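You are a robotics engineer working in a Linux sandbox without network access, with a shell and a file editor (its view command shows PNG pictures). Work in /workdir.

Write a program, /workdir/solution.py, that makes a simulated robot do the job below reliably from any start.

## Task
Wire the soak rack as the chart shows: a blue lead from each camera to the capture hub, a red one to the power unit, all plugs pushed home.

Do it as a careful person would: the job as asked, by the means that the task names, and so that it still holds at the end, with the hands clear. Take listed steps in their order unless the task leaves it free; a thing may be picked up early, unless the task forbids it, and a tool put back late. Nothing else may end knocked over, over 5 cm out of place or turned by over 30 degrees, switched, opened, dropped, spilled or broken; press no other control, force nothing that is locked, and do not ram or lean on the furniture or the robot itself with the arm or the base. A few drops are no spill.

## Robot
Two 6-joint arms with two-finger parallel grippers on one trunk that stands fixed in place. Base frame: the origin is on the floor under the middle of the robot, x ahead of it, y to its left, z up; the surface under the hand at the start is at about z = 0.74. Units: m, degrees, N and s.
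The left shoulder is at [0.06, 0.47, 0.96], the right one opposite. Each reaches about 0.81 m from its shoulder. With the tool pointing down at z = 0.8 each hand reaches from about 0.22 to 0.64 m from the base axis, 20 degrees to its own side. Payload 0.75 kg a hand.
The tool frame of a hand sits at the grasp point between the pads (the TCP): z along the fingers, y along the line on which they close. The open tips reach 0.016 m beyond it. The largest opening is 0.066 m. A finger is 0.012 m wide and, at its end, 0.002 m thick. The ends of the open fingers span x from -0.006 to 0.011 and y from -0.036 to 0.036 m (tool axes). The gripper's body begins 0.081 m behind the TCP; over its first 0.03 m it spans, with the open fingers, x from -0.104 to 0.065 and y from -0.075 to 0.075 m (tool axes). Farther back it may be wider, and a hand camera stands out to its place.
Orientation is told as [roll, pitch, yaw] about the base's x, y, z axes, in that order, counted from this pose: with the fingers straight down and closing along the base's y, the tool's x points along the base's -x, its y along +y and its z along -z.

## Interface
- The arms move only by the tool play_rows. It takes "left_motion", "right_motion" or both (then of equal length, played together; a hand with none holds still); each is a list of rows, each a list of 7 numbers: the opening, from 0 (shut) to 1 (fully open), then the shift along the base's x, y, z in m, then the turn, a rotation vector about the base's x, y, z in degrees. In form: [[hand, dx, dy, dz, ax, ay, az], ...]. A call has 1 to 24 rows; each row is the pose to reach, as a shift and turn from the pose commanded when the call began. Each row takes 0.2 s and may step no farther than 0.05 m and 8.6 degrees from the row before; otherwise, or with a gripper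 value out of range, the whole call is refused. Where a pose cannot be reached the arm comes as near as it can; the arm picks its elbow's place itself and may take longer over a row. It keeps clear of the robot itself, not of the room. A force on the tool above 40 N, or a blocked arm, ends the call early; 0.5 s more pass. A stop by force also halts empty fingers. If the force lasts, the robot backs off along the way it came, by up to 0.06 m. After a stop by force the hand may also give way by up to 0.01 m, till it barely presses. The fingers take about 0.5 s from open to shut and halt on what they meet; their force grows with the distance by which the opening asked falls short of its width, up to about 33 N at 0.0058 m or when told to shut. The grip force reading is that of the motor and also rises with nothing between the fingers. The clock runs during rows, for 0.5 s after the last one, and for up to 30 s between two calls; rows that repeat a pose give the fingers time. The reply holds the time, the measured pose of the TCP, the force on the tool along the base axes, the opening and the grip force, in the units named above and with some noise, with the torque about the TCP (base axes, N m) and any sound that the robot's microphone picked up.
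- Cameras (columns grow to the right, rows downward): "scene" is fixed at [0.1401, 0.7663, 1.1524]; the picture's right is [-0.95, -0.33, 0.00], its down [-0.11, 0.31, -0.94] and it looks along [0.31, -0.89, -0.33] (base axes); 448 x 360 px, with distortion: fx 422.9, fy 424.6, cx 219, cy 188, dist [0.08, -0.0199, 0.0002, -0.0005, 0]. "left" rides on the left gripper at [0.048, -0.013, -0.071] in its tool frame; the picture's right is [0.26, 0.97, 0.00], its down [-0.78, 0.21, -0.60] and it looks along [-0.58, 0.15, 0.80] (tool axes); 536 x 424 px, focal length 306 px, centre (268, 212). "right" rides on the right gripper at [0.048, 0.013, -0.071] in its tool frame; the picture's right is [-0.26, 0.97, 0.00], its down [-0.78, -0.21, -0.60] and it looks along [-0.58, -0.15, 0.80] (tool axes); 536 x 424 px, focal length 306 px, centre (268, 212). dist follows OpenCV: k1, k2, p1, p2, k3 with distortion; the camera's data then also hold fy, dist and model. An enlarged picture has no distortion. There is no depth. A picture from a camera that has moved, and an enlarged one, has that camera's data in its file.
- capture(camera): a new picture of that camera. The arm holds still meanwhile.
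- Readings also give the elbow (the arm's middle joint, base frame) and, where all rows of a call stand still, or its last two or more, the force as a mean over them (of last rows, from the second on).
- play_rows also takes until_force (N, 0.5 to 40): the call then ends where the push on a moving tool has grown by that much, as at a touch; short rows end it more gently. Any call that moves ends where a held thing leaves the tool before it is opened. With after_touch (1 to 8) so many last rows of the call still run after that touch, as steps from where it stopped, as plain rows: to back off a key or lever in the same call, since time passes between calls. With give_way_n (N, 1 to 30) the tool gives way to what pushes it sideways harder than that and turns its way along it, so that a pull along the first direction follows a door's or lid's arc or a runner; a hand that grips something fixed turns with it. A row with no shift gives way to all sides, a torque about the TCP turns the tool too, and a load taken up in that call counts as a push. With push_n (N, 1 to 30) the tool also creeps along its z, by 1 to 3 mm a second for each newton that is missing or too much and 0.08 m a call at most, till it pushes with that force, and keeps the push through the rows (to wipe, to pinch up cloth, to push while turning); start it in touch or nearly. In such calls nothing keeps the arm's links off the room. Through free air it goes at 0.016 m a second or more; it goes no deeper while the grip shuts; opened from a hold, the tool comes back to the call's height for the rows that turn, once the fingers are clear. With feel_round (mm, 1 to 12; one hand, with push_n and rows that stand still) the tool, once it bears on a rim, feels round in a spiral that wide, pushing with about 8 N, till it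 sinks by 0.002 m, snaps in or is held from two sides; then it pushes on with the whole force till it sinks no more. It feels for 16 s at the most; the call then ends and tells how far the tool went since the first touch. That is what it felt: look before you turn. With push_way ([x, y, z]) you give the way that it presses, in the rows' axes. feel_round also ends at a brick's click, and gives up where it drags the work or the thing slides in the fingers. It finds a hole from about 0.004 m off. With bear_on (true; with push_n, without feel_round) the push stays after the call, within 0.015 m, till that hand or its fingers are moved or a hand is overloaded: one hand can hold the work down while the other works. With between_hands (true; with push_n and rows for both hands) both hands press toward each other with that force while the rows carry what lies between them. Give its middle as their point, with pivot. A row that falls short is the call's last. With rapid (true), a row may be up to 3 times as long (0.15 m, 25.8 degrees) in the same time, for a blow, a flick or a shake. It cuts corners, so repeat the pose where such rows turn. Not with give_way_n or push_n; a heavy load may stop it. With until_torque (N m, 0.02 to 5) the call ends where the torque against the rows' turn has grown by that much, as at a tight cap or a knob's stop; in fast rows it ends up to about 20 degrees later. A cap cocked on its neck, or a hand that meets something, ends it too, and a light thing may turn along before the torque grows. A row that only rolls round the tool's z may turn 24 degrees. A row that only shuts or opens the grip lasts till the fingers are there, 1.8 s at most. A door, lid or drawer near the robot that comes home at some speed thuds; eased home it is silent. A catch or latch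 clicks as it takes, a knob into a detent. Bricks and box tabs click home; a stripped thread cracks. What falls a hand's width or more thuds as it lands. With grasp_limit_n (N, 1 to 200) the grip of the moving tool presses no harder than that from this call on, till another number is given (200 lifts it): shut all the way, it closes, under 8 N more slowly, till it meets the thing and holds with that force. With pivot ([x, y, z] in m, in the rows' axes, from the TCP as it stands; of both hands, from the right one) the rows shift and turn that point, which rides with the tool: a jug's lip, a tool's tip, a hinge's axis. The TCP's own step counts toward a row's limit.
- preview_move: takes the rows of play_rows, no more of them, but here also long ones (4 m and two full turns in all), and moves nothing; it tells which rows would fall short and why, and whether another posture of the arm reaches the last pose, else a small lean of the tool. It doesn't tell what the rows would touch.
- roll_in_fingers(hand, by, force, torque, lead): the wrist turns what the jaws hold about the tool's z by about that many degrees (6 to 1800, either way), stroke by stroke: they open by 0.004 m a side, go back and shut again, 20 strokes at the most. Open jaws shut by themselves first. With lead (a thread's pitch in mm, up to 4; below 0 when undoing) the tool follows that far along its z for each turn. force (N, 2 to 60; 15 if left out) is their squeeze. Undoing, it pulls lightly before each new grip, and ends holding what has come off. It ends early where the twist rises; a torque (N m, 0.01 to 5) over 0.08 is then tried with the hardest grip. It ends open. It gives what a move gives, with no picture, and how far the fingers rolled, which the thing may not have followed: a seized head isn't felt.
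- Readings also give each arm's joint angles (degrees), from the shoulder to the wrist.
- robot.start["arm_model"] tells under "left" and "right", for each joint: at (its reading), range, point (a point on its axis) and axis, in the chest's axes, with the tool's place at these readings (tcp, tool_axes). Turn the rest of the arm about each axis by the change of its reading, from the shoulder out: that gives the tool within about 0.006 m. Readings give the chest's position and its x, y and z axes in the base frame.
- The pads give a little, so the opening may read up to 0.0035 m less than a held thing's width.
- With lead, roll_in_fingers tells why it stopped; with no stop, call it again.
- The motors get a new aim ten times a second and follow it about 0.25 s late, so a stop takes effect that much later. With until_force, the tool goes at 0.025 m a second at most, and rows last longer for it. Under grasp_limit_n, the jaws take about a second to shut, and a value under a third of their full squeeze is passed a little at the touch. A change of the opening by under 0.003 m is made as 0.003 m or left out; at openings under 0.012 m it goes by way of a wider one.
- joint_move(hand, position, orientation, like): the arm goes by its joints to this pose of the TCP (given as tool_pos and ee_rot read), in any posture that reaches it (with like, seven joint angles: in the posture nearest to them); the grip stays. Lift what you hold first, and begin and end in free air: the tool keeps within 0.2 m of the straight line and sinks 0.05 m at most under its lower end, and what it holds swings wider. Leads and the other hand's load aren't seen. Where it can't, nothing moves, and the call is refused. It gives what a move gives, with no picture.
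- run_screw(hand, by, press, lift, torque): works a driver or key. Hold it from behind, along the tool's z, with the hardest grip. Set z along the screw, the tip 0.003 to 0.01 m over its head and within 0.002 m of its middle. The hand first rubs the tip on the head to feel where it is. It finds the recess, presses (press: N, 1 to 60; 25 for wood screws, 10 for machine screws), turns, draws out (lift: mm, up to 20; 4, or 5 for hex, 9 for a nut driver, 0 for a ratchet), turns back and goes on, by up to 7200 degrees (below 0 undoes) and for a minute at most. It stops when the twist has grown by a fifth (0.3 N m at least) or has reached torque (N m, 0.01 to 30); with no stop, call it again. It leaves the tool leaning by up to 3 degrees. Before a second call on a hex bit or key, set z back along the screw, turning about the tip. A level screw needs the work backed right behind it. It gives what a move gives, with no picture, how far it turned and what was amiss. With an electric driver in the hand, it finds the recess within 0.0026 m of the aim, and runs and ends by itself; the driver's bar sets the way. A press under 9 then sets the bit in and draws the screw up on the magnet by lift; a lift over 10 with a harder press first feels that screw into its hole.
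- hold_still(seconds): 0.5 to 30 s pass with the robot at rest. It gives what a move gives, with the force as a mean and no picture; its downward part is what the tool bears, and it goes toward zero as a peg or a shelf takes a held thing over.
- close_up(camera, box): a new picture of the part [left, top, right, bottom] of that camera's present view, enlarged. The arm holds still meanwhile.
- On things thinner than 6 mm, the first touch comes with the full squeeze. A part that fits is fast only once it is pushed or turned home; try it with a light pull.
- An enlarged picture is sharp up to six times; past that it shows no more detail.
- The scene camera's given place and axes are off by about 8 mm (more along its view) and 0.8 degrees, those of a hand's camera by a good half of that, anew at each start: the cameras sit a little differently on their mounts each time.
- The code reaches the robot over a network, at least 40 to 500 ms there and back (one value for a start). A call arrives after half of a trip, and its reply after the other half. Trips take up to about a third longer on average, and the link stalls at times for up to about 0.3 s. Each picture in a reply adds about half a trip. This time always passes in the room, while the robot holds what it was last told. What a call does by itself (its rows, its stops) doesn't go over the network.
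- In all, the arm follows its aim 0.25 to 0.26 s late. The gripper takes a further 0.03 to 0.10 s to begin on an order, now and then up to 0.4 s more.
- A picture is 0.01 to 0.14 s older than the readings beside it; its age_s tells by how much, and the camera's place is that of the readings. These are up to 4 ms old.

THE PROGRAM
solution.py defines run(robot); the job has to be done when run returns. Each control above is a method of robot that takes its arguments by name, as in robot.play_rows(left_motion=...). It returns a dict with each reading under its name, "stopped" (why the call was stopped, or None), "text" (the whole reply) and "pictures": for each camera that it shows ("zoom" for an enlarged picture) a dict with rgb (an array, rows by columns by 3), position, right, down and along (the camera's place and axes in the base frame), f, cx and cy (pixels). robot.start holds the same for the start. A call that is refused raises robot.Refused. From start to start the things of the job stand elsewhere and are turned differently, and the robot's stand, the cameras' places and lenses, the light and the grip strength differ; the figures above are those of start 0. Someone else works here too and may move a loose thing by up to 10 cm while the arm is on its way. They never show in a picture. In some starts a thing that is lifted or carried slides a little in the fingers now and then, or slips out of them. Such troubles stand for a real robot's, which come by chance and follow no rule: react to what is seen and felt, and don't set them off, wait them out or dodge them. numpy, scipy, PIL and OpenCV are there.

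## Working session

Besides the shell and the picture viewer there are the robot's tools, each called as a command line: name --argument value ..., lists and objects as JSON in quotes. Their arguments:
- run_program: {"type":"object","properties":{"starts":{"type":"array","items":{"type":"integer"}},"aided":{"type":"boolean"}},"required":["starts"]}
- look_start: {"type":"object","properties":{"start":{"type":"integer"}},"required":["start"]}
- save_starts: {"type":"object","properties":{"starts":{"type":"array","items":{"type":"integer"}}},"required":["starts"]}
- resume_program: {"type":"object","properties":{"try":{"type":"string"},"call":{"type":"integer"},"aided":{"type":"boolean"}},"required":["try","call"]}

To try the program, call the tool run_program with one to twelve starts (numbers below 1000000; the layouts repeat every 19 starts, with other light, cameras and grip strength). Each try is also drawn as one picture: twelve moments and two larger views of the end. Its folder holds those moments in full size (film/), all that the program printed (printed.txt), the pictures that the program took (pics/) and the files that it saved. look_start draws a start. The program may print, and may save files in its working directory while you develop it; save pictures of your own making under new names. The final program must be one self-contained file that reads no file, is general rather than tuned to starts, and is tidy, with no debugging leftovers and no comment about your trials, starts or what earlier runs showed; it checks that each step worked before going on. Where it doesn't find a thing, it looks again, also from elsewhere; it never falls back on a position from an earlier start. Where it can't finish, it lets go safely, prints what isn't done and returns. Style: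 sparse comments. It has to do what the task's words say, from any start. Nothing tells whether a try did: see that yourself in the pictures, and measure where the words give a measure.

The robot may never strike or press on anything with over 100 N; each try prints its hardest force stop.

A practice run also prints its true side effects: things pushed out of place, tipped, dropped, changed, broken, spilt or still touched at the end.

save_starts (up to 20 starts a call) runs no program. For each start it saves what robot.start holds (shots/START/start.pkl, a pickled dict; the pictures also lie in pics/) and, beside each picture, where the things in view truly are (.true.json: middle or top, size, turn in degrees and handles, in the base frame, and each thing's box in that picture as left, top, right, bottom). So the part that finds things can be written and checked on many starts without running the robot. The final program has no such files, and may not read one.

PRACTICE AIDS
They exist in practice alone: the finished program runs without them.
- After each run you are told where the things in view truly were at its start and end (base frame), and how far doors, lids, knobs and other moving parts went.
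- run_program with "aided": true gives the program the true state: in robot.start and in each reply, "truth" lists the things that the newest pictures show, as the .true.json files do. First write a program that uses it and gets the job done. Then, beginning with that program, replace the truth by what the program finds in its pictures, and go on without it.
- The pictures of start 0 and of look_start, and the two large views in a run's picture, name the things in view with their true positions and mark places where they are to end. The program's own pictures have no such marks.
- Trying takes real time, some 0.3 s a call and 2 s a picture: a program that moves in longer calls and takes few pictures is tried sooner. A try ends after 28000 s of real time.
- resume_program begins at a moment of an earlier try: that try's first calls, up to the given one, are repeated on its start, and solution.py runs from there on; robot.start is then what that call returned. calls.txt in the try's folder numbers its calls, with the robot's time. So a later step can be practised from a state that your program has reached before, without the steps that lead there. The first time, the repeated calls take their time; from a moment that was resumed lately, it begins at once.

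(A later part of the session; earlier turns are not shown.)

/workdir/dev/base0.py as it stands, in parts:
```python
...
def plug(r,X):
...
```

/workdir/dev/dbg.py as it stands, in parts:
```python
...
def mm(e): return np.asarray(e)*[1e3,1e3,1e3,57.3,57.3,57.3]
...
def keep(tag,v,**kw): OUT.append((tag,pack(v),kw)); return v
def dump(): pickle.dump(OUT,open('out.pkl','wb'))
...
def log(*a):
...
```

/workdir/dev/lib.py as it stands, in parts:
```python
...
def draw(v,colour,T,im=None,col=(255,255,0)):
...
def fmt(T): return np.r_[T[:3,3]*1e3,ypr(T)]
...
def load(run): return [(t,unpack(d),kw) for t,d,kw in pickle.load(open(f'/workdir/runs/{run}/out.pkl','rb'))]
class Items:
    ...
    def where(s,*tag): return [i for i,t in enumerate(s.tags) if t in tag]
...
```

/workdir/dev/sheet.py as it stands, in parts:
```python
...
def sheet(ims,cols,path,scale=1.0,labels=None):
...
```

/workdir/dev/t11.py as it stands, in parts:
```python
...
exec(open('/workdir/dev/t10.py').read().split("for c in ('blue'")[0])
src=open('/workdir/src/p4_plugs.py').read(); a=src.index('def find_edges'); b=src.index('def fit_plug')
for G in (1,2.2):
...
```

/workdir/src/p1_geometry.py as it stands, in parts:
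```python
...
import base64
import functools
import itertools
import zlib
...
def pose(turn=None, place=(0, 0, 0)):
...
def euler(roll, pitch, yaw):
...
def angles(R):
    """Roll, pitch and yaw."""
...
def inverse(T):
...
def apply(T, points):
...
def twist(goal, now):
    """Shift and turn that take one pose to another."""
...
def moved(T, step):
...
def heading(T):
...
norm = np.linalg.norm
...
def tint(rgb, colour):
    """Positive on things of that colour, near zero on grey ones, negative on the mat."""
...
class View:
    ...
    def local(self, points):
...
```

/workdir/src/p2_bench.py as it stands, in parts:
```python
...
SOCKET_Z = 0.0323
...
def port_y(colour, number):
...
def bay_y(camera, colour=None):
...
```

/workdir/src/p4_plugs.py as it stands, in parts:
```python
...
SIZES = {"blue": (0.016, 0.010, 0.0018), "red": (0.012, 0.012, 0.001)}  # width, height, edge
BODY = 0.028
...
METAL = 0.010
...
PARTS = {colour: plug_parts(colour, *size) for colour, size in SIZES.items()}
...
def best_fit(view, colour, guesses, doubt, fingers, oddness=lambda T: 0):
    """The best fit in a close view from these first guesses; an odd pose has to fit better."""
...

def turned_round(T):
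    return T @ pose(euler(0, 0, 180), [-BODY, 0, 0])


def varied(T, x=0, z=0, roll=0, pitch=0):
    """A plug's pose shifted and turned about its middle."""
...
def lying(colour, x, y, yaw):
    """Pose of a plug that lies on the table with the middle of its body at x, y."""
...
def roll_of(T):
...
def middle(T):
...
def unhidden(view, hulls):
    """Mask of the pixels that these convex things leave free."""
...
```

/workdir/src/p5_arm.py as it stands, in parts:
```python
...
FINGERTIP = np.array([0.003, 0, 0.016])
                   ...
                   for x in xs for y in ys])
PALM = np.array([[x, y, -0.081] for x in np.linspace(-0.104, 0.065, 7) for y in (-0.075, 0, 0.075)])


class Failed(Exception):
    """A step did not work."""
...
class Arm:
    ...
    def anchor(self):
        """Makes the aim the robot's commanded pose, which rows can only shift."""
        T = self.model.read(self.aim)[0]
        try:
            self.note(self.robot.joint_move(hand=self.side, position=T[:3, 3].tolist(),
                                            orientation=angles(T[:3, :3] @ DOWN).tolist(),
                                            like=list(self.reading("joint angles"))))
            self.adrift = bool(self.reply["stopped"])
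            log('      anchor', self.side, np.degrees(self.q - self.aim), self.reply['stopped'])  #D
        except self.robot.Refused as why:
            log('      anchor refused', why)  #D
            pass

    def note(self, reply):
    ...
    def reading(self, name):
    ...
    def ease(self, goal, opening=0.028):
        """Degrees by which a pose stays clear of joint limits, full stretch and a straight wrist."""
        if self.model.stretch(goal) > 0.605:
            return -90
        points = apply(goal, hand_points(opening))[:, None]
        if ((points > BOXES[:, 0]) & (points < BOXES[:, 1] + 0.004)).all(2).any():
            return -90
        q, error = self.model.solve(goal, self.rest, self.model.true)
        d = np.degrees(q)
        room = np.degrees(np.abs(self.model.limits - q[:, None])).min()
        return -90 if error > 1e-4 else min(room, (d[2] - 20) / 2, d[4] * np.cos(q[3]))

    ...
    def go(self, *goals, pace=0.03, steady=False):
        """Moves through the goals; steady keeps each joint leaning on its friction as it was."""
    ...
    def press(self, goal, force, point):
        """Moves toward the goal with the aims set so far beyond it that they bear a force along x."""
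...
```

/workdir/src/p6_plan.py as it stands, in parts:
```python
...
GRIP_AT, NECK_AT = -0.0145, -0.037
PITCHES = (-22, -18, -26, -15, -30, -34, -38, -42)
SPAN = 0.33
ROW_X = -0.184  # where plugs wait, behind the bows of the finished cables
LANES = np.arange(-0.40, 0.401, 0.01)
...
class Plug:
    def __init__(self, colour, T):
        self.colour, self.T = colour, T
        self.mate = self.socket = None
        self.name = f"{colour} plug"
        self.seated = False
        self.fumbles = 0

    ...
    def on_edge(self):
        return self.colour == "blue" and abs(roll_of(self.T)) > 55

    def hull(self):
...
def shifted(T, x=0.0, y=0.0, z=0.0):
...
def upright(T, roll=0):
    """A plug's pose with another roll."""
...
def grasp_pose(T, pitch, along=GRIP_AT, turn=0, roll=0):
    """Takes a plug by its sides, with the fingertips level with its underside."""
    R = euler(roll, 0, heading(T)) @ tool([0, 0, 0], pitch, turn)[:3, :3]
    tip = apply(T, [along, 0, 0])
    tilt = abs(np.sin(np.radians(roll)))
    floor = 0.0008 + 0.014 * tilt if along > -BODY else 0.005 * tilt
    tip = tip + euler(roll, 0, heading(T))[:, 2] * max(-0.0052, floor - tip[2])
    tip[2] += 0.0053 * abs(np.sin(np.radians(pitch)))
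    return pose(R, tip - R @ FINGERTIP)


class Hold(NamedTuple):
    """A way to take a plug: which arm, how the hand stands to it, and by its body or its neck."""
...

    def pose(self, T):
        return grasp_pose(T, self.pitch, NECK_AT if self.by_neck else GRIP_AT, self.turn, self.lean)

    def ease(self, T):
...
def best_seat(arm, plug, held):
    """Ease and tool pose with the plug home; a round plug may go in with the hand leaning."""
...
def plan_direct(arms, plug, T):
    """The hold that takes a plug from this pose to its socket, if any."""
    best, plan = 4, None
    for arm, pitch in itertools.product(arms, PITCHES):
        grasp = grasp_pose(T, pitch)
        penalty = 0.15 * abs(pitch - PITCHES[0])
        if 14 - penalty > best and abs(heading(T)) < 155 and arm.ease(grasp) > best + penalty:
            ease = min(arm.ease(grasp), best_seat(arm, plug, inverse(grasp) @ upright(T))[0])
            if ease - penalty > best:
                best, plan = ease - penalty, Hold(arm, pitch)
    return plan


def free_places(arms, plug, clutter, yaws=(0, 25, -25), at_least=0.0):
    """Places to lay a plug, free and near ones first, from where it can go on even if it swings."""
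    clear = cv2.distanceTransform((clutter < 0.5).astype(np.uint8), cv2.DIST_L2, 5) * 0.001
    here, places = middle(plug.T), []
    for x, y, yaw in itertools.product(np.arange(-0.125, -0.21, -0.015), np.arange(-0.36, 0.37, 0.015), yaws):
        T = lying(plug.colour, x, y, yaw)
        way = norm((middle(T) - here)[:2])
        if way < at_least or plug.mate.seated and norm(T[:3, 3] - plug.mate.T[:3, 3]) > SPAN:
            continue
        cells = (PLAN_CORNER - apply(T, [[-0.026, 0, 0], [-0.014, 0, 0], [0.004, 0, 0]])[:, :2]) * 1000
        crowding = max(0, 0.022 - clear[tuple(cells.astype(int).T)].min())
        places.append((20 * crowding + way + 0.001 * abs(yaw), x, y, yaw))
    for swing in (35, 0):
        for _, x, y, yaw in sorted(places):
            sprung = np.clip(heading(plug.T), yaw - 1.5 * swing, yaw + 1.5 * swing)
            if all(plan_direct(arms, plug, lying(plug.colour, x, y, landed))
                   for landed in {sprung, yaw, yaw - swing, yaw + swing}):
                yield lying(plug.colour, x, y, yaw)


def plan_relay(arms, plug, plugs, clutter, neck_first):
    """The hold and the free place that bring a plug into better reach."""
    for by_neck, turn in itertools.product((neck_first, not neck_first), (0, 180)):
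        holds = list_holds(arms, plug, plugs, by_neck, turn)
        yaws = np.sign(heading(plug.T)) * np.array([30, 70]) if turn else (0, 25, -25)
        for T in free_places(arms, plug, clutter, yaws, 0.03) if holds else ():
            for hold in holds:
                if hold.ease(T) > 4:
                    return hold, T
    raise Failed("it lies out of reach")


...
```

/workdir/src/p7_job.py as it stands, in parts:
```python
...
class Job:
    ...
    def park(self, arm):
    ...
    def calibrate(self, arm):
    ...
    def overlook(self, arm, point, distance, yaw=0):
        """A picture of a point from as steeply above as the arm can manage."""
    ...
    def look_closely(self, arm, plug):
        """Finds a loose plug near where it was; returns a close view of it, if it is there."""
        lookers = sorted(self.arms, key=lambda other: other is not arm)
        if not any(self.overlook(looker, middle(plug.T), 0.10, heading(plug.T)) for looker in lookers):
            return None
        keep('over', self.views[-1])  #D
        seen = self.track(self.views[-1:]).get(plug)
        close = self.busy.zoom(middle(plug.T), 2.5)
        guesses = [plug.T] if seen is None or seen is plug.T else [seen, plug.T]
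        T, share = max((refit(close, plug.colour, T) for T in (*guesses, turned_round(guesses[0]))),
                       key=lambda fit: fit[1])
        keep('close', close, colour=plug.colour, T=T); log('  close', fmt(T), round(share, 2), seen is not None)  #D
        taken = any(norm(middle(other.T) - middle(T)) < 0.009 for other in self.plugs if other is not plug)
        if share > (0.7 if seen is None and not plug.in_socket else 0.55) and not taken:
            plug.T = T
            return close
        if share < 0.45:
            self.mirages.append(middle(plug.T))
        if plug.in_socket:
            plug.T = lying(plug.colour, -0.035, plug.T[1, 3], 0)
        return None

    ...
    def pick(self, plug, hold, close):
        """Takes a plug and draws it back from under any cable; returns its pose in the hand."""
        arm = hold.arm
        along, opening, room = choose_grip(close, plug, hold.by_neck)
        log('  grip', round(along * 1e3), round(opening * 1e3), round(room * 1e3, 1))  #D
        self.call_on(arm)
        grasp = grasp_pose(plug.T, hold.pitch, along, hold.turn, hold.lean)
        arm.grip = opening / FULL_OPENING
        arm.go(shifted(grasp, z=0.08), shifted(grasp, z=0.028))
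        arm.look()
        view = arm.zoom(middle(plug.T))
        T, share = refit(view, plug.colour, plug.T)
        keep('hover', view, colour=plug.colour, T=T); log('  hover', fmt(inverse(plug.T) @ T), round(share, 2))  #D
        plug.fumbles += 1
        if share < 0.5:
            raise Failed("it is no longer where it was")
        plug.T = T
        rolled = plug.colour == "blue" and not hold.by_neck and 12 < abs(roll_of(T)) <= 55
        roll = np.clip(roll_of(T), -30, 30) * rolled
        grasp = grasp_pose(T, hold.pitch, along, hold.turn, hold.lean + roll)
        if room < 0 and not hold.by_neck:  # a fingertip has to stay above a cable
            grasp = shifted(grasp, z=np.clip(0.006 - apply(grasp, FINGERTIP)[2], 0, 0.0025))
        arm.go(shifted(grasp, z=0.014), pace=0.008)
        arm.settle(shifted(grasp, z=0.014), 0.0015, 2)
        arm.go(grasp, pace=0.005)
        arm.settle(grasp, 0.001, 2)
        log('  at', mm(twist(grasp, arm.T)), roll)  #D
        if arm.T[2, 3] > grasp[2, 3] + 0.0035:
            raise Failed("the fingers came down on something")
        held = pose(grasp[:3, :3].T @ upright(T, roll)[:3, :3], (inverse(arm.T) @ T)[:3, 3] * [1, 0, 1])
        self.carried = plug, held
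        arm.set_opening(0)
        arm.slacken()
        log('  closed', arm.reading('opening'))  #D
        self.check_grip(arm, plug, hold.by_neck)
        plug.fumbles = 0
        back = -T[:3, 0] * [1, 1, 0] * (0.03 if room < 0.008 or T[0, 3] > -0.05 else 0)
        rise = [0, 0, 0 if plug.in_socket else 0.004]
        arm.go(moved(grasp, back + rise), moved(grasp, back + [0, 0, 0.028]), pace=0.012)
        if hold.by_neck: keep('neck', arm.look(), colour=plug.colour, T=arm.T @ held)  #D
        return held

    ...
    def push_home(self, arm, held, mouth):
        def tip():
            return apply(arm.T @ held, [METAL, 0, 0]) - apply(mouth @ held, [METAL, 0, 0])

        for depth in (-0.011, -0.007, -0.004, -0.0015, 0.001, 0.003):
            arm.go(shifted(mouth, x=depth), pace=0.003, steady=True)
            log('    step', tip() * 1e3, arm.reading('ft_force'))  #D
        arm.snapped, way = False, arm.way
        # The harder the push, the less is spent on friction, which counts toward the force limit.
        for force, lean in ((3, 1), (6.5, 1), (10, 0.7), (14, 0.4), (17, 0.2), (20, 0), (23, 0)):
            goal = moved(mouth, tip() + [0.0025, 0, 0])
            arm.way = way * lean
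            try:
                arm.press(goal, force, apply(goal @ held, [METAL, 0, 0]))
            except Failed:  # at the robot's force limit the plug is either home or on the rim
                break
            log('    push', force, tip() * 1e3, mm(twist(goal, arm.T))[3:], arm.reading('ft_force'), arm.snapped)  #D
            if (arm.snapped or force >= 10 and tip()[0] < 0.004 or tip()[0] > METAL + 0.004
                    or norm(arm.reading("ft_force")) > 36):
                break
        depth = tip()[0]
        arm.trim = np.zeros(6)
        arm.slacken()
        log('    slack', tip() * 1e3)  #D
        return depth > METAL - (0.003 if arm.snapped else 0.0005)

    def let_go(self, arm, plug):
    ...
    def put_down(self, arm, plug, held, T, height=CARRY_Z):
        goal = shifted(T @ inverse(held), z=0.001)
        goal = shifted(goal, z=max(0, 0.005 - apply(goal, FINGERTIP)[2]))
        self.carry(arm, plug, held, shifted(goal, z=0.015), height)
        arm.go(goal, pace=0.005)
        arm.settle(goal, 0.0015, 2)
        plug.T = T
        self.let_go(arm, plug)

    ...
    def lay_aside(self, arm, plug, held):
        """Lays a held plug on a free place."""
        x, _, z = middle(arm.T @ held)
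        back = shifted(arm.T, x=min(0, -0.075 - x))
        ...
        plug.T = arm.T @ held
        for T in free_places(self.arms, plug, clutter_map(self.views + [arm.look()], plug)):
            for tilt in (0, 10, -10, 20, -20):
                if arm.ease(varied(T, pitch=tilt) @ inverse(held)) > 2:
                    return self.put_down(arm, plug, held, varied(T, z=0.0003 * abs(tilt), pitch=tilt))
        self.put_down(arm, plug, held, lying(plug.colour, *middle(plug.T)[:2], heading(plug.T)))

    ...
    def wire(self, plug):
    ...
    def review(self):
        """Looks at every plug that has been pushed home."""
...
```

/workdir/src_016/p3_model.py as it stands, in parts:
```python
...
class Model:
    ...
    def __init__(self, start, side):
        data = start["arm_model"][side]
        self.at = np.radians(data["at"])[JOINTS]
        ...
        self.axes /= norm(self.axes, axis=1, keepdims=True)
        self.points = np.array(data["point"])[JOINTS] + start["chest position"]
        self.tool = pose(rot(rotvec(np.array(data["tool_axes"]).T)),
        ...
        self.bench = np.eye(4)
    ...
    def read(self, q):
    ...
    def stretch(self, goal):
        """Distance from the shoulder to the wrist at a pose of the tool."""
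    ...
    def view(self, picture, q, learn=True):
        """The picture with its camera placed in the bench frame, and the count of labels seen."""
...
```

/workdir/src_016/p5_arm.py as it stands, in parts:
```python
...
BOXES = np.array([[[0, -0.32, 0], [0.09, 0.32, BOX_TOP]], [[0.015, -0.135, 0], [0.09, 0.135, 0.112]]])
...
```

```bash
cd /workdir/runs; grep -n -B32 -A32 "FAILED it is not" 019_start7/log.txt | cut -c1-170;  grep -n -B12 -A6 "FAILED" 019_start18/log.txt | cut -c1-170
```

```text
291-  plan None
292-  relay left -20 0 0 False [-171.    0.    5.    0.   -0.    0.]
293-  grip -14 30 21.0
294-  hover [-0.2 -0.3  1.7 -1.6 -0.2 -0.1] 0.99
295-  at [-0.9  -0.01 -0.21  0.03  0.02  0.1 ] -0.0
296-  closed 0.0148
297-== blue plug for camera C [-171.    0.    5.    0.   -0.    0.] t 1174.3 pic 121
298-  close [-169.1   -5.8    4.8    6.8    0.4  -23.7] 0.98 True
299-  room 21.0 52.4 0
300-  plan ('right', -34)
301-  grip -14 30 21.0
302-  hover [-0.2  0.3  0.8  0.   0.8 -0.2] 1.0
303-  at [-0.05  0.07  0.39  0.23 -0.06 -0.15] 0.0
304-  closed 0.0152
305-  held [ 4.7  0.1 -6.1 -1.7 26.3  0. ] 0.88 labels 7 play [-0.02  0.    0.    0.01 -0.04  0.01] tip in plug [-18.18   0.04  -5.08]
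306-  lined [ 16.32  -0.25  -8.13   1.89 -26.08  -0.61] 3
307-  held [ 0.9 -0.   0.7 -1.2 -0.5 -0. ] 0.87 labels 7 play [-0.01 -0.   -0.    0.03 -0.01  0.04] tip in plug [-19.15   0.21  -5.6 ]
308-  lined [27.95 -2.48 -0.01  0.85  0.07 -0.54] 3
309-    step [-11.38   1.2   -0.62] [-5.9, -11.1, 5.1]
310-    step [-7.04  0.73  1.15] [-5.7, -11.1, 4.9]
311-    step [-4.14 -0.13  0.86] [-6.4, -9.6, 5.6]
312-    step [-1.02  0.5   0.8 ] [-6.2, -9.7, 6.2]
313-    step [ 1.48 -0.25  0.61] [-6.6, -10.4, 5.1]
314-    step [2.97 0.08 0.59] [-4.1, -6.3, 4.8]
315-    push 3 [ 9.73 -5.53 -0.16] [ 0.09 -0.18  0.59] [-10.3, -8.5, 6.0] False
316-    push 6.5 [ 9.75 -3.11 -1.15] [-0.32 -0.06  0.01] [-11.7, 1.3, 3.0] False
317-    push 10 [ 9.94 -3.05 -1.43] [ 0.27 -0.18 -0.26] [-21.4, -11.5, 6.2] False
318-    push 14 [10.03 -3.14 -1.49] [ 0.13 -0.27  0.07] [-22.7, -6.0, 3.2] False
319-      STOP stopped in row 4 (right hand): the arm was blocked; the commanded pose [-31.9 -22.4  35.6 175.1  60.7 175.9] [-2.1, -5.3, 0.1]
320-    slack [ 9.83 -3.34 -1.91]
321-      anchor right [-0.11  2.28 -0.02  0.34  0.21 -0.16] None
322-  home [ 0.  0.  0.  0. -0.  0.] 0.0
323:  FAILED it is not right home
324-== blue plug for camera C [  0.  -18.   32.3   0.   -0.    0. ] t 1247.5 pic 127
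325-  close [ -1.7 -19.1  33.3   1.6  -0.4   0.7] 0.2 False
326-  close [-12.1 -19.9   3.5  -1.5  12.3 -18.9] 0.97 True
327-  room 17.9 14.0 0
328-  plan None
329-  relay left -30 0 0 False [-156.    0.    5.    0.   -0.    0.]
330-  grip -14 30 17.9
331-  hover [-0.9 -0.6  1.9  1.2  1.7  0.7] 1.0
332-  at [-0.56 -0.52 -0.52 -0.26  0.07 -0.21] -0.0
333-  closed 0.0148
334-== blue plug for camera C [-156.    0.    5.    0.   -0.    0.] t 1350.1 pic 144
335-  close [-153.4   -3.1    3.9    3.6    1.7  -19. ] 1.0 True
336-  room 17.2 38.5 0
337-  plan ('right', -34)
338-  grip -14 30 17.2
339-  hover [-0.4  0.2  1.5  0.8 -0.3  0. ] 1.0
340-  at [-0.33 -1.18 -1.26 -0.33  0.15 -0.03] 0.0
341-  closed 0.0148
342-  held [-0.7  0.  -0.8 -0.1 -0.8 -0.1] 1.0 labels 7 play [-0.01 -0.01  0.    0.01 -0.02  0.02] tip in plug [-13.33  -0.06   0.23]
343-  lined [28.09 -0.18  0.43  0.39  0.75 -0.  ] 12
344-    step [-11.58   0.2    1.13] [-9.6, -13.9, 3.4]
345-    step [-7.53  0.01 -0.33] [-10.2, -13.6, 3.5]
346-    step [-3.89 -0.18 -0.08] [-10.4, -13.7, 3.3]
347-    step [-1.84  0.43 -0.85] [-10.4, -14.1, 3.0]
348-    step [ 0.47  0.8  -0.67] [-10.5, -13.8, 3.1]
349-    step [ 1.16  1.16 -0.68] [-5.8, -4.3, 2.7]
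350-    push 3 [ 2.42  1.74 -0.46] [-0.02 -0.35 -0.25] [-13.4, -9.8, 4.2] False
351-    push 6.5 [ 4.53  1.49 -0.68] [-0.18 -0.45 -0.07] [-20.7, -16.1, 3.1] False
352-    push 10 [ 5.68  1.67 -0.71] [-0.34 -0.75  0.31] [-26.4, -17.4, 4.0] False
353-       ['heard: snap']
354-    push 14 [10.07  1.35 -0.72] [-0.93 -0.55  0.22] [-13.9, 5.2, 1.2] True
355-    slack [ 9.87  0.75 -0.65]
225-  hover [-0.2 -0.2  0.6  0.4 -0.1  0.1] 0.99
226-  at [-1.28 -0.78  0.18  0.02  0.06 -0.22] -0.0
227-  closed 0.0147
228-== blue plug for camera C [-171.   75.    5.    0.   -0.    0.] t 934.0 pic 101
229-  close [-166.4   73.8    5.4   18.1   14.8  -10.3] 0.98 True
230-  room 20.0 1.7014117173470118e+38 0
231-  plan ('right', -22)
232-  grip -14 30 20.0
233-  hover [-0.4  0.4  0.8 -1.6  2.7 -0.8] 1.0
234-  at [-0.14 -0.75 -0.37 -0.12 -0.02  0.15] 16.630402413801903
235-  closed 0.0152
236-  held [-5.9  0.7  1.3 -0.3  2.9  1.2] 0.53 labels 6 play [-0.02 -0.01  0.    0.01  0.    0.02] tip in plug [-6.91 -1.73 -4.66]
237:  FAILED it could not be made out in the fingers
238-== blue plug for camera C [-171.   30.    5.    0.   -0.    0.] t 991.1 pic 105
239-  close [-167.    31.2    1.9    7.9   11.2   10.4] 0.87 True
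240-  room 11.3 9.6 0
241-  plan ('right', -22)
242-  grip -14 30 11.3
243-  hover [-2.1  0.8  2.4 -7.9 12.1 -3.4] 1.0
--
470-    step [-11.66   0.5    1.41] [-15.2, -11.8, 2.3]
471-    step [-6.71  0.07  0.18] [-15.4, -12.1, 2.1]
472-    step [-3.73 -0.23  0.68] [-15.7, -12.8, 1.6]
473-    step [-2.13  0.64 -0.39] [-16.2, -11.9, 1.8]
474-    step [0.62 1.02 0.45] [-16.6, -12.1, 2.5]
475-    step [ 1.16  1.53 -0.12] [-17.8, -13.3, 2.0]
476-    push 3 [ 3.64  1.63 -0.19] [-0.1  -0.1  -0.01] [-13.0, -6.2, 5.9] False
477-    push 6.5 [ 6.25  1.63 -0.16] [-0.21 -0.    0.3 ] [-30.6, -16.8, 5.0] False
478-      STOP stopped in row 4 (right hand): the force on the tool passed its limit  [ -15.   -51.1   45.9 -180.     0.1 -179.8] [13.0, 10.0, 3.2]
479-    slack [ 7.12  1.93 -0.07]
480-      anchor right [-0.25  2.33  0.45  0.07 -0.06 -0.1 ] None
481-  held [ 0.  -0.  -0.  -0.  -0.1 -0. ] 0.95 labels 0 play [0. 0. 0. 0. 0. 0.] tip in plug [-15.25  -0.3   -2.52]
482:  FAILED it sits badly in the fingers
483-== red plug for camera C [-171.  -90.    6.    0.   -0.    0.] t 1650.8 pic 156
484-  close [-168.   -80.     6.     1.8   -2.    43.2] 0.99 True
485-  room 19.2 16.5 0
486-  plan ('right', -18)
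487-  grip -14 26 19.2
488-  hover [-0.   0.1  0.5  2.   2.1 -0.6] 1.0
```

```bash
cd /workdir; cp -r src src_019; python3 - <<'E'
p='src/p4_plugs.py'; s=open(p).read()
s=s.replace('''def turned_round(T):
''','''def seek_leaning(view, colour, hulls):
    """The fit of a plug in any attitude, as when a cable props it up, on a view's thickest spot."""
    mask = (tint(view.smooth, colour) > 0.09) * unhidden(view, [*view.fingers, *hulls])
    thick = cv2.distanceTransform(np.pad(mask, 1).astype(np.uint8), cv2.DIST_L2, 5)[1:-1, 1:-1]
    _, parts = cv2.connectedComponents((thick > 0.8 * thick.max()).astype(np.uint8))
    spot = np.argwhere(parts == parts.flat[np.argmax(thick)]).mean(0)[::-1]
    eye, ray = view.T[:3, 3], view.T[:3, :3] @ [*(spot - view.centre) / view.f, 1]
    guesses = []
    for pitch, roll, yaw in itertools.product((0, 25, -25, 50), (0, 45, -45, 90) if colour == "blue" else (0,),
                                              range(0, 360, 30)):
        distance = (0.008 + 0.0003 * abs(pitch) - eye[2]) / ray[2]
        if thick.max() > 0.0038 * view.f / distance:
            guesses.append(pose(euler(roll, pitch, yaw), eye + distance * ray) @ pose(None, [BODY / 2, 0, 0]))
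    if not guesses:
        return None, 0.0
    return best_fit(view, colour, guesses, [0.005] * 3 + [0.3] * 3, view.fingers,
                    lambda T: 30 * max(0, -0.002 - apply(T, np.vstack(PARTS[colour][:2]))[:, 2].min()))


def turned_round(T):
''')
open(p,'w').write(s)
E
cd dev; cat > t40.py <<'E'
from lib import *
# wide search on close views whose fit was poor
ims=[];lab=[];seen=[]
for run in sys.argv[1:]:
    O=Items(run)
    for i in O.where('close'):
        t,v,kw=O[i]; c=kw['colour']
        T,s=best_fit(v,c,[kw['T']],[0.001]*3+[0.02]*3,v.fingers)
        if s>0.7: continue
        key=np.r_[v.T[:3,3],hash(run)%1000]
        if any(norm(key-k)<0.006 for k in seen): continue
        seen.append(key)
        t0=time.time(); T,s2=seek_leaning(v,c,[])
        print(run,i,c,round(s,2),round(s2,2),None if T is None else fmt(T).round(0),round(time.time()-t0,1),flush=True)
        if T is None: continue
        im=(255*(v.rgb/255.)**.75).astype(np.uint8); draw(v,c,T,im)
        ims.append(cv2.resize(im[::-1,::-1],None,fx=.55,fy=.55,interpolation=cv2.INTER_AREA)); lab.append(f'{run[9:]}:{i} {s2:.2f}')
sheet(ims,6,'/workdir/v/a.png',1,lab)
E
python3 t40.py 019_start8 019_start7 019_start11 019_start18 016_start3 016_start8 015_start1 015_start14
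```

```text
019_start8 82 red 0.0 0.97 [-167. -119.    6.   -2.   -4.  -22.] 0.0
019_start8 169 red 0.07 0.97 [-168. -358.    6.    2.   -0.  -40.] 0.1
019_start8 186 red 0.11 0.85 [-143. -214.    8.    5.   51.  -58.] 0.5
019_start8 212 red 0.14 0.55 [-145. -211.   21.    8.   54.  -55.] 0.5
019_start8 228 red 0.35 0.59 [-144. -215.   10.   -2.   51.  -58.] 0.5
019_start8 258 red 0.28 0.0 None 0.0
019_start8 286 red 0.43 0.95 [-143. -215.    7.    0.   50.  -58.] 0.2
019_start8 420 red 0.36 0.94 [-143. -215.    6.    5.   50.  -58.] 0.2
019_start7 128 blue 0.2 0.94 [-12. -20.   4.  -0.  14. -18.] 0.0
019_start7 182 blue 0.0 1.0 [-172.  360.    4.   -1.   -0.   44.] 0.0
019_start11 150 blue 0.01 1.0 [-155.  176.    6.   -2.   -3.  154.] 0.1
016_start3 93 blue 0.02 0.0 None 0.0
016_start3 108 red 0.19 0.21 [-101. -110.   19.   11.  -22.  110.] 0.4
016_start3 118 red 0.18 0.0 None 0.0
016_start3 150 red 0.34 0.0 None 0.0
016_start8 124 blue 0.0 0.77 [-194.  244.   29.   -1.  -34. -173.] 2.0
016_start8 212 red 0.08 0.4 [  23. -257.   19.    1.   12.   86.] 0.5
015_start1 295 blue 0.08 0.43 [ 13. 176.  20.  88. -13. -96.] 2.0
```

View /workdir/v/a.png

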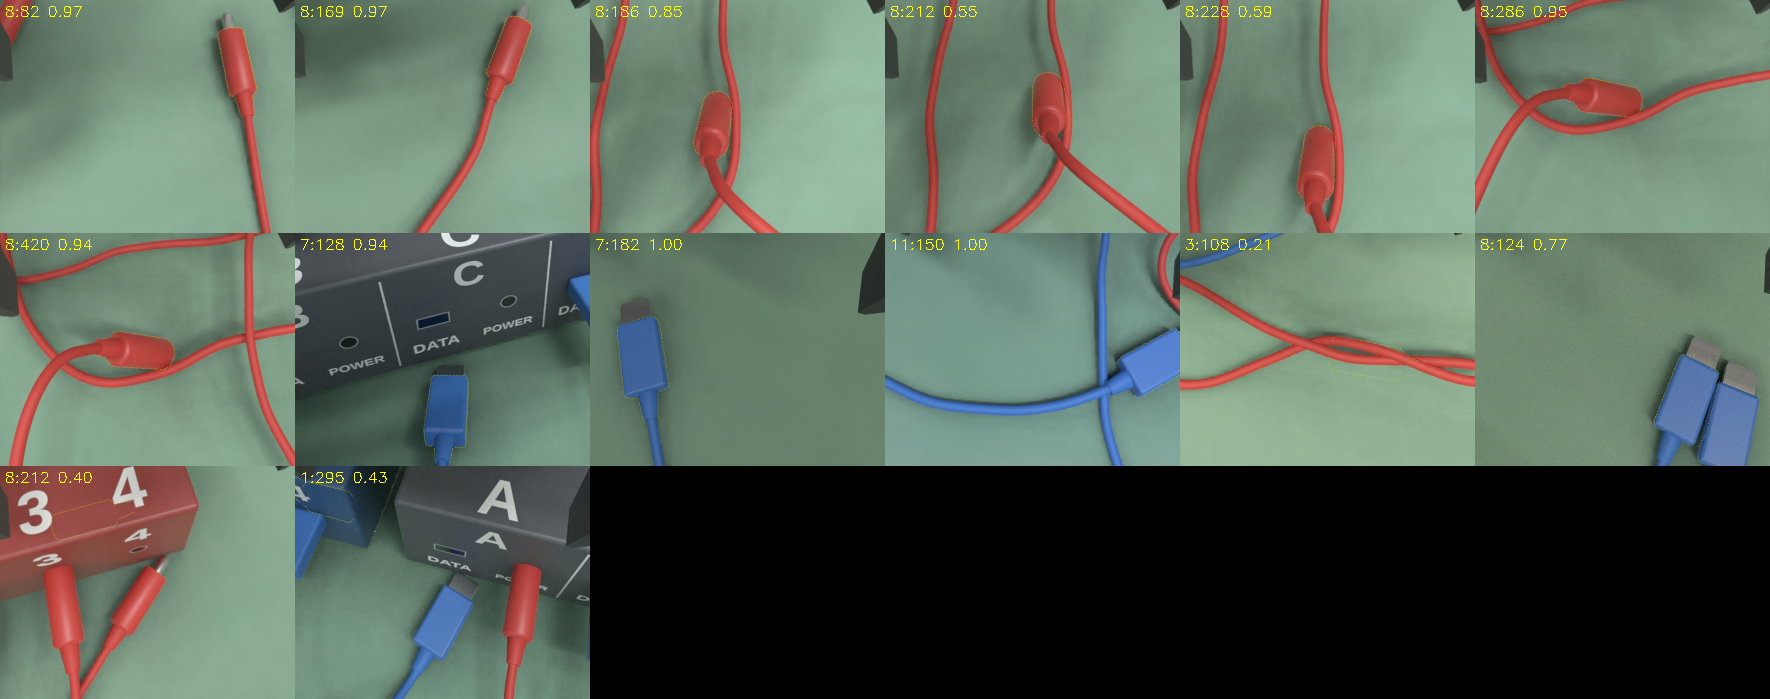

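```bash
cd /workdir; python3 - <<'E'
def sub(p,a,b):
    s=open(p).read(); assert s.count(a)==1,(p,a,s.count(a)); open(p,'w').write(s.replace(a,b))
p='src/p4_plugs.py'
s=open(p).read()
i=s.index('def seek_leaning'); j=s.index('def turned_round')
s=s[:i]+'''def seek_leaning(view, colour, hulls):
    """The fit of a plug in any attitude, as when a cable holds it up, on a view's thickest spot."""
    rack = np.array(list(itertools.product(*BOXES[0].T)))
    mask = (tint(view.smooth, colour) > 0.09) * unhidden(view, [*view.fingers, *hulls, rack])
    thick = cv2.distanceTransform(np.pad(mask, 1).astype(np.uint8), cv2.DIST_L2, 5)[1:-1, 1:-1]
    _, parts = cv2.connectedComponents((thick > 0.8 * thick.max()).astype(np.uint8))
    spot = np.argwhere(parts == parts.flat[np.argmax(thick)]).mean(0)[::-1]
    eye, ray = view.T[:3, 3], view.T[:3, :3] @ [*(spot - view.centre) / view.f, 1]
    rolls, guesses = (0, 45, -45, 90) if colour == "blue" else (0,), []
    for pitch, roll, yaw in itertools.product((0, 25, -25, 45, 65), rolls, range(0, 360, 20)):
        centre = eye + ray * (0.008 + 0.0003 * abs(pitch) - eye[2]) / ray[2]
        guesses.append(pose(euler(roll, pitch, yaw), centre) @ pose(None, [BODY / 2, 0, 0]))
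    if thick.max() < 0.0038 * view.f / view.local(centre)[2]:
        return guesses[0], 0.0
    return best_fit(view, colour, guesses, [0.005] * 3 + [0.2] * 3, view.fingers,
                    lambda T: 20 * max(0, abs(lowest(colour, T) - 0.003) - 0.005))


def lowest(colour, T):
    return apply(T, np.vstack([*PARTS[colour][:2], PARTS[colour][3]]))[:, 2].min()


'''+s[j:]
open(p,'w').write(s)

p='src/p5_arm.py'
sub(p,'''        if self.model.stretch(goal) > 0.605:
            return -90
''','''        if self.model.stretch(goal) > 0.605 or apply(goal, HEEL)[2] < 0.028:
            return -90
''')
sub(p,'''for y in (-0.075, 0, 0.075)])
''','''for y in (-0.075, 0, 0.075)])
HEEL = np.array([0.065, 0, -0.081])
''')

p='src/p6_plan.py'
sub(p,'''    tip = tip + euler(roll, 0, heading(T))[:, 2] * max(-0.0052, floor - tip[2])
''','''    up = upright(T, roll)[:3, 2]
    tip = tip + up * max(-0.0052, floor - tip[2])
''')
sub(p,'''    def pose(self, T):
        return grasp_pose(T, self.pitch, NECK_AT if self.by_neck else GRIP_AT, self.turn, self.lean)
''','''    def roll(self, T):
        """How far the hand follows a rolled plug; the closing fingers do the rest."""
        roll = roll_of(T)
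        return 0 if self.by_neck or abs(roll) > ON_EDGE else np.clip(roll - np.clip(roll, -10, 10), -30, 30)

    def pose(self, T, along=None):
        along = along or (NECK_AT if self.by_neck else GRIP_AT)
        return grasp_pose(T, self.pitch, along, self.turn, self.lean + self.roll(T))
''')
sub(p,'''abs(roll_of(self.T)) > 55''','''abs(roll_of(self.T)) > ON_EDGE''')
sub(p,'''SPAN = 0.33
''','''ON_EDGE = 55
SPAN = 0.33
''')
sub(p,'''        grasp = grasp_pose(T, pitch)
        penalty = 0.15 * abs(pitch - PITCHES[0])
        if 14 - penalty > best and abs(heading(T)) < 155 and arm.ease(grasp) > best + penalty:
            ease = min(arm.ease(grasp), best_seat(arm, plug, inverse(grasp) @ upright(T))[0])
            if ease - penalty > best:
                best, plan = ease - penalty, Hold(arm, pitch)
''','''        hold = Hold(arm, pitch + angles(T)[1])
        penalty = 0.15 * abs(pitch - PITCHES[0])
        if 14 - penalty > best and abs(heading(T)) < 155 and hold.ease(T) > best + penalty:
            held = inverse(hold.pose(T)) @ upright(T, hold.roll(T))
            ease = min(hold.ease(T), best_seat(arm, plug, held)[0])
            if ease - penalty > best:
                best, plan = ease - penalty, hold
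''')
sub(p,'''    for swing in (35, 0):
        for _, x, y, yaw in sorted(places):
            sprung = np.clip(heading(plug.T), yaw - 1.5 * swing, yaw + 1.5 * swing)
            if all(plan_direct(arms, plug, lying(plug.colour, x, y, landed))
                   for landed in {sprung, yaw, yaw - swing, yaw + swing}):
                yield lying(plug.colour, x, y, yaw)
''','''    twisted = 0 if plug.on_edge else roll_of(plug.T)
    for swing, roll in ((35, twisted), (15, twisted), (0, 0)):
        for _, x, y, yaw in sorted(places):
            sprung = np.clip(heading(plug.T), yaw - 1.5 * swing, yaw + 1.5 * swing)
            if all(plan_direct(arms, plug, upright(lying(plug.colour, x, y, landed), roll))
                   for landed in {sprung, yaw, yaw - swing, yaw + swing}):
                yield lying(plug.colour, x, y, yaw)
''')
sub(p,'''def plan_relay(''','''def resting_pose(arm, plug, held, T):
    """The tool's pose that lays a held plug at T, as flat as the arm can; None if it cannot."""
    for tilt in sorted(range(-50, 71, 10), key=abs):
        goal = varied(T, pitch=tilt) @ inverse(held)
        rise = max(0.001 - lowest(plug.colour, goal @ held), 0.005 - apply(goal, FINGERTIP)[2])
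        if arm.ease(shifted(goal, z=rise)) > 2:
            return shifted(goal, z=rise)
    return None


def plan_relay(''')

p='src/p7_job.py'
sub(p,'''        keep('close', close, colour=plug.colour, T=T); log('  close', fmt(T), round(share, 2), seen is not None)  #D
        taken = any(norm(middle(other.T) - middle(T)) < 0.009 for other in self.plugs if other is not plug)
''','''        others = [other for other in self.plugs if other is not plug]
        if share < 0.7:
            leaning, fit = seek_leaning(close, plug.colour, [other.hull() for other in others])
            log('  leaning', fmt(leaning), round(fit, 2), round(share, 2))  #D
            if fit > share + 0.1 and norm(middle(leaning) - middle(plug.T)) < 0.03:
                T, share = leaning, fit
        keep('close', close, colour=plug.colour, T=T); log('  close', fmt(T), round(share, 2), seen is not None)  #D
        taken = any(norm(middle(other.T) - middle(T)) < 0.009 for other in others)
''')
sub(p,'''        grasp = grasp_pose(plug.T, hold.pitch, along, hold.turn, hold.lean)
        arm.grip''','''        plug.fumbles += 1
        grasp = hold.pose(plug.T, along)
        arm.grip''')
sub(p,'''        plug.fumbles += 1
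        if share < 0.5:''','''        if share < 0.5:''')
sub(p,'''        plug.T = T
        rolled = plug.colour == "blue" and not hold.by_neck and 12 < abs(roll_of(T)) <= 55
        roll = np.clip(roll_of(T), -30, 30) * rolled
        grasp = grasp_pose(T, hold.pitch, along, hold.turn, hold.lean + roll)
''','''        plug.T, grasp = T, hold.pose(T, along)
''')
sub(p,'''mm(twist(grasp, arm.T)), roll)''','''mm(twist(grasp, arm.T)), hold.roll(T))''')
sub(p,'''        held = pose(grasp[:3, :3].T @ upright(T, roll)[:3, :3], (inverse(arm.T) @ T)[:3, 3] * [1, 0, 1])
''','''        held = inverse(grasp) @ upright(T, hold.roll(T))
        held[:3, 3] = (inverse(arm.T) @ T)[:3, 3] * [1, 0, 1]
''')
sub(p,'''        plug.fumbles = 0
        back = -T[:3, 0] * [1, 1, 0] * (0.03 if room < 0.008 or T[0, 3] > -0.05 else 0)
        rise = [0, 0, 0 if plug.in_socket else 0.004]
        arm.go(moved(grasp, back + rise), moved(grasp, back + [0, 0, 0.028]), pace=0.012)
''','''        for draw in (0.03, 0.015, 0) if room < 0.008 or T[0, 3] > -0.05 else (0,):
            back = -draw * T[:3, 0] * [1, 1, 0]
            path = [moved(grasp, back + [0, 0, z]) for z in (0 if plug.in_socket else 0.004, 0.028)]
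            if min(map(arm.ease, path)) > 0:
                break
        arm.go(*path, pace=0.012)
        plug.fumbles = 0
''')
s=open(p).read()
i=s.index("        for depth in (-0.011"); j=s.index("        depth = tip()[0]\n")
s=s[:i]+'''        def push(force, lean):
            """The harder the push, the less is spent on friction, which counts toward the force limit."""
            goal = moved(mouth, tip() + [0.0025, 0, 0])
            arm.way = way * lean
            arm.press(goal, force, apply(goal @ held, [METAL, 0, 0]))
            log('    push', force, tip() * 1e3, mm(twist(goal, arm.T))[3:], arm.reading('ft_force'), arm.snapped)  #D
            return norm(arm.reading("ft_force"))

        for depth in (-0.011, -0.007, -0.004, -0.0015, 0.001, 0.003):
            arm.go(shifted(mouth, x=depth), pace=0.003, steady=True)
            log('    step', tip() * 1e3, arm.reading('ft_force'))  #D
        arm.snapped, way = False, arm.way
        with contextlib.suppress(Failed):  # at the robot's force limit the plug is home or on the rim
            for force, lean in ((3, 1), (6.5, 1), (10, 0.7), (14, 0.4), (17, 0.2), (20, 0), (23, 0)):
                felt = push(force, lean)
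                if arm.snapped or felt > 36 or force >= 10 and tip()[0] < 0.004 or tip()[0] > METAL + 0.004:
                    break
            if arm.snapped and felt < 26:  # the catch takes a little before the end
                push(10, 0.4)
'''+s[j:]
open(p,'w').write(s)
sub(p,'''        goal = shifted(T @ inverse(held), z=0.001)
        goal = shifted(goal, z=max(0, 0.005 - apply(goal, FINGERTIP)[2]))
        self.carry''','''        goal = resting_pose(arm, plug, held, T)
        if goal is None:
            raise Failed("it cannot be laid there")
        self.carry''')
sub(p,'''        plug.T = T
        self.let_go(arm, plug)
''','''        plug.T = T
        self.let_go(arm, plug)
''')
sub(p,'''            for tilt in (0, 10, -10, 20, -20):
                if arm.ease(varied(T, pitch=tilt) @ inverse(held)) > 2:
                    return self.put_down(arm, plug, held, varied(T, z=0.0003 * abs(tilt), pitch=tilt))
''','''            if resting_pose(arm, plug, held, T) is not None:
                return self.put_down(arm, plug, held, T)
''')
sub('src/p1_geometry.py','import functools\n','import contextlib\nimport functools\n')
sub('src/p5_arm.py','''        try:
            self.note(self.robot.joint_move''','''        with contextlib.suppress(self.robot.Refused):
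            self.note(self.robot.joint_move''')
sub('src/p5_arm.py','''        except self.robot.Refused as why:
            log('      anchor refused', why)  #D
            pass
''','')
E
cd dev; sed -i 's/seek_leaning(v,c,\[\])/seek_leaning(v,c,[]); T=T if s2 else None/' t40.py; python3 t40.py 019_start8 016_start3 016_start8 015_start1; grep -h lined ../runs/01[69]*/log.txt | awk '{print $NF}' | sort -n | uniq -c
```

```text
019_start8 82 red 0.0 0.97 [-167. -119.    6.    7.   -4.  -22.] 0.0
019_start8 169 red 0.07 0.97 [-168. -358.    6.    1.   -1.  -40.] 0.2
019_start8 186 red 0.11 0.85 [-143. -215.    8.    4.   50.  -58.] 1.0
019_start8 212 red 0.14 0.64 [-152. -200.   24.   20.   78.  125.] 0.9
019_start8 228 red 0.35 0.61 [-144. -215.    9.   -2.   51.  -58.] 1.0
019_start8 258 red 0.28 0.0 None 0.0
019_start8 286 red 0.43 0.94 [-143. -215.    7.    0.   50.  -58.] 0.4
019_start8 420 red 0.36 0.95 [-143. -215.    6.    2.   50.  -58.] 0.4
016_start3 93 blue 0.02 0.0 None 0.0
016_start3 108 red 0.19 0.0 None 0.0
016_start3 118 red 0.18 0.0 None 0.0
016_start3 150 red 0.34 0.0 None 0.0
016_start8 124 blue 0.0 0.78 [-167.  247.    8.    3.   -8.    8.] 4.2
016_start8 212 red 0.08 0.98 [   1. -257.   31.    3.   -1.   -0.] 1.0
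015_start1 295 blue 0.08 0.99 [-10. 115.   3.   2.   1. -16.] 0.0
      2 3
      2 5
      1 6
      5 7
      4 8
      5 9
      9 10
      7 11
      4 12
     24 13
    222 14
```

```bash
cd /workdir; cat dev/exp2.py; grep -n "left the tool" runs/019_start8/calls.txt | cut -c1-250; n=$(grep -n "left the tool" runs/019_start8/calls.txt | cut -d: -f1); sed -n "$((n-2)),$((n+12))p" runs/019_start8/calls.txt | cut -c1-120; head -3 runs/019_start8/calls.txt | cut -c1-200; ls shots | head -30
```

```text
COUNT=[0]
def needs_neck(view,plug):
    COUNT[0]+=1
    if COUNT[0]>10: raise Enough()
    return True
_lh=list_holds
def list_holds(arms,plug,plugs,by_neck,turn=0):
    want=(0,0,0,30,-15,0,0,0,-30,15,0,0)[COUNT[0]]
    return sorted(_lh(arms,plug,plugs,by_neck,turn),key=lambda h:h.lean!=want)
1 3.4 s play_rows
2 4.2 s joint_move
3 8.0 s play_rows
0
1
10
11
12
13
14
15
16
17
18
2
3
4
5
6
7
8
9sed: invalid option -- '2'
Usage: sed [OPTION]... {script-only-if-no-other-script} [input-file]...

  -n, --quiet, --silent
                 suppress automatic printing of pattern space
      --debug
                 annotate program execution
  -e script, --expression=script
                 add the script to the commands to be executed
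  -f script-file, --file=script-file
                 add the contents of script-file to the commands to be executed
  --follow-symlinks
                 follow symlinks when processing in place
  -i[SUFFIX], --in-place[=SUFFIX]
                 edit files in place (makes backup if SUFFIX supplied)
  -l N, --line-length=N
                 specify the desired line-wrap length for the 'l' command
  --posix
                 disable all GNU extensions.
  -E, -r, --regexp-extended
                 use extended regular expressions in the script
                 (for portability use POSIX -E).
  -s, --separate
                 consider files as separate rather than as a single,
                 continuous long stream.
      --sandbox
                 operate in sandbox mode (disable e/r/w commands).
  -u, --unbuffered
                 load minimal amounts of data from the input files and flush
                 the output buffers more often
  -z, --null-data
                 separate lines by NUL characters
      --help     display this help and exit
      --version  output version information and exit

If no -e, --expression, -f, or --file option is given, then the first
non-option argument is taken as the sed script to interpret.  All
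remaining arguments are names of input files; if no input files are
specified, then the standard input is read.

GNU sed home page: <https://www.gnu.org/software/sed/>.
General help using GNU software: <https://www.gnu.org/gethelp/>.
```

```bash
cd /workdir; awk '$2>1505 && $2<1545' runs/019_start8/calls.txt; sed -n 1,14p runs/019_start8/log.txt | cut -c1-200; grep -E "^(red|blue) plug" runs/019_start8/log.txt
```

```text
954 1507.5 s play_rows
955 1510.9 s play_rows
956 1511.0 s capture
957 1511.3 s close_up
958 1515.8 s play_rows
959 1515.9 s capture
960 1516.0 s close_up
961 1517.5 s play_rows
962 1519.5 s play_rows
963 1520.7 s play_rows
964 1521.9 s play_rows
965 1523.3 s play_rows
966 1524.5 s play_rows
967 1527.6 s play_rows
968 1529.0 s play_rows
969 1531.2 s play_rows
970 1532.0 s joint_move
971 1533.9 s play_rows
972 1535.1 s play_rows
973 1539.0 s play_rows
974 1539.1 s capture
975 1539.4 s close_up
976 1543.0 s play_rows
977 1543.0 s capture
      anchor left [ 0.12  1.35  0.35 -0.12  0.1   0.05] None
      anchor right [ 0.13  1.1   0.96 -0.12 -0.26 -0.04] None
chart {'blue': (np.float32(0.9295094), ('3', '1', '2', '4')), 'red': (np.float32(0.963315), ('1', '3', '4', '2')), 'camera': (np.float32(0.9174868), ('A', 'B', 'C', 'D'))}
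found {'blue': array([1.  , 1.  , 1.  , 1.  , 1.  , 1.  , 1.  , 1.  , 0.58]), 'red': array([1., 1., 1., 1., 1., 1., 1., 1.])}
== tidy blue plug [-49.  271.8   4.7  -1.2   0.5   6.8] [-170.  273.    5.    0.   -0.    0.] t 104.9 pic 13
  close [-49.4 272.5   4.    0.4   1.4   7.8] 0.99 True
  room 18.5 30.9 0
  hold left -20 0 0 False
  grip -14 30 18.5
  hover [-0.5 -0.   1.3 -0.1  0.   0.1] 1.0
  at [ 0.07  0.59 -0.43  0.14 -0.16  0.09] 0.0
  closed 0.0147
== tidy blue plug [-42.6 224.1   3.7  -6.6   0.3   7.2] [-170.  227.    5.    0.   -0.    0.] t 131.8 pic 16
  close [-45.8 224.4   3.8   0.9   1.1   5.1] 0.99 True
red plug for camera A [-167.6  -15.5    5.4    0.     1.    27.7] 0.088
red plug for power unit port 1 [-168.   -70.8    5.6   -0.2    0.2  -13.9] -0.189
blue plug for hub port 4 [-169.3   94.8    4.6    0.1    0.4   -2. ] 0.189
blue plug for camera D [-164.1   49.5    4.7    2.4    0.1   -2. ] -0.088
blue plug for hub port 2 [-162.7  182.9    4.8    0.1    0.4    2.2] 0.257
blue plug for camera C [-169.4  140.7    4.7   -0.5    0.5    2.2] -0.018
red plug for power unit port 3 [-168.6 -165.4    5.8    0.3   -0.2  -18.4] -0.257
red plug for camera B [-168.9 -118.2    5.8    0.     0.3   -9.1] 0.018
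blue plug for hub port 1 [-166.7  279.5    5.1   -0.1   -0.2   18.7] 0.291
blue plug for camera B [-167.6  231.1    4.7    1.4    0.3    9.3] 0.052
red plug for power unit port 4 [-164.2 -263.5    5.7   -0.2   -0.3  -17.4] -0.291
red plug for camera C [-166.9 -223.4    5.7    0.2    0.1  -20.3] -0.052
blue plug for camera A [-85.2 332.    4.6   0.1  -0.1 -22.6] 0.122
blue plug for hub port 3 [-66.8 376.7   4.7   2.9  -0.1 -22.2] 0.223
red plug for camera D [-167.6 -308.4    5.6   -0.3    0.2   -4.2] -0.122
red plug for power unit port 2 [-172.6 -360.7    5.7    0.    -0.   -52.1] -0.223
```

```bash
cd /workdir; python3 - <<'E'
def sub(p,a,b):
    s=open(p).read(); assert s.count(a)==1,(p,a,s.count(a)); open(p,'w').write(s.replace(a,b))
p='src/p7_job.py'
sub(p,"if fit > share + 0.1 and norm","if fit > 0.75 and norm")
sub(p,'''        if not any(self.overlook(looker, middle(plug.T), 0.10, heading(plug.T)) for looker in lookers):
''','''        yaw = np.clip(heading(plug.T), -40, 40) * (1, -1, 0)[plug.misses % 3]
        if not any(self.overlook(looker, middle(plug.T), 0.10, yaw) for looker in lookers):
''')
sub(p,'''        if share < 0.45:
            self.mirages''','''        plug.misses += 1
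        if share < 0.45 and fit < 0.55:
            self.mirages''')
sub(p,'''        if share < 0.7:
            leaning, fit = seek_leaning(close, plug.colour, [other.hull() for other in others])
            log('  leaning', fmt(leaning), round(fit, 2), round(share, 2))  #D
            if fit > 0.75 and norm(middle(leaning) - middle(plug.T)) < 0.03:
                T, share = leaning, fit
''','''        leaning, fit = seek_leaning(close, plug.colour, others) if share < 0.7 else (T, share)
        if share < 0.7: log('  leaning', fmt(leaning), round(fit, 2), round(share, 2))  #D
        if fit > 0.75 and norm(middle(leaning) - middle(plug.T)) < 0.03:
            T, share = leaning, fit
''')
sub(p,'''            plug.T = T
            return close
''','''            plug.T, plug.misses = T, 0
            return close
''')
sub('src/p4_plugs.py','def seek_leaning(view, colour, hulls):','def seek_leaning(view, colour, others):')
sub('src/p4_plugs.py','''    mask = (tint(view.smooth, colour) > 0.09) * unhidden(view, [*view.fingers, *hulls, rack])
''','''    free = unhidden(view, [*view.fingers, rack, *(plug.hull() for plug in others)])
    mask = (tint(view.smooth, colour) > 0.09) * free
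''')
sub('src/p6_plan.py','self.fumbles = 0','self.fumbles = self.misses = 0')
import pickle,base64
st=pickle.load(open('shots/8/start.pkl','rb'))
keep={k:st[k] for k in ('arm_model','chest position')}
open('dev/exp3.py','w').write('''
START=%r
def run(robot):
    robot.start.update(START)
    job=Job(robot)
    try:
        for arm in job.arms: job.park(arm)
        for arm in job.arms: job.calibrate(arm)
        ports={'blue':dict(zip('ABCD',(3,1,2,4))),'red':dict(zip('ABCD',(1,3,4,2)))}
        for c in SIZES:
            for cam in 'ABCD':
                a,b=[Plug(c,None) for _ in 'ab']; a.mate,b.mate=b,a
                for p,y in ((a,bay_y(cam,c)),(b,port_y(c,ports[c][cam]))):
                    p.T=p.socket=pose(None,[0,y,SOCKET_Z]); p.seated=True
                job.plugs+=[a,b]
        a.seated=b.seated=False
        a.T=lying('red',-0.152,-0.216,-79); b.T=lying('red',-0.181,-0.348,-40)
        job.wire(a); job.wire(b); job.review()
    except Enough: print('enough')
    finally: dump()
    for arm in job.arms: job.park(arm)
    print([p.seated for p in job.plugs])
''' % keep)
E
grep -c array dev/exp3.py; ./mk.sh dev/dbg.py dev/exp3.py
```

```text
0
```

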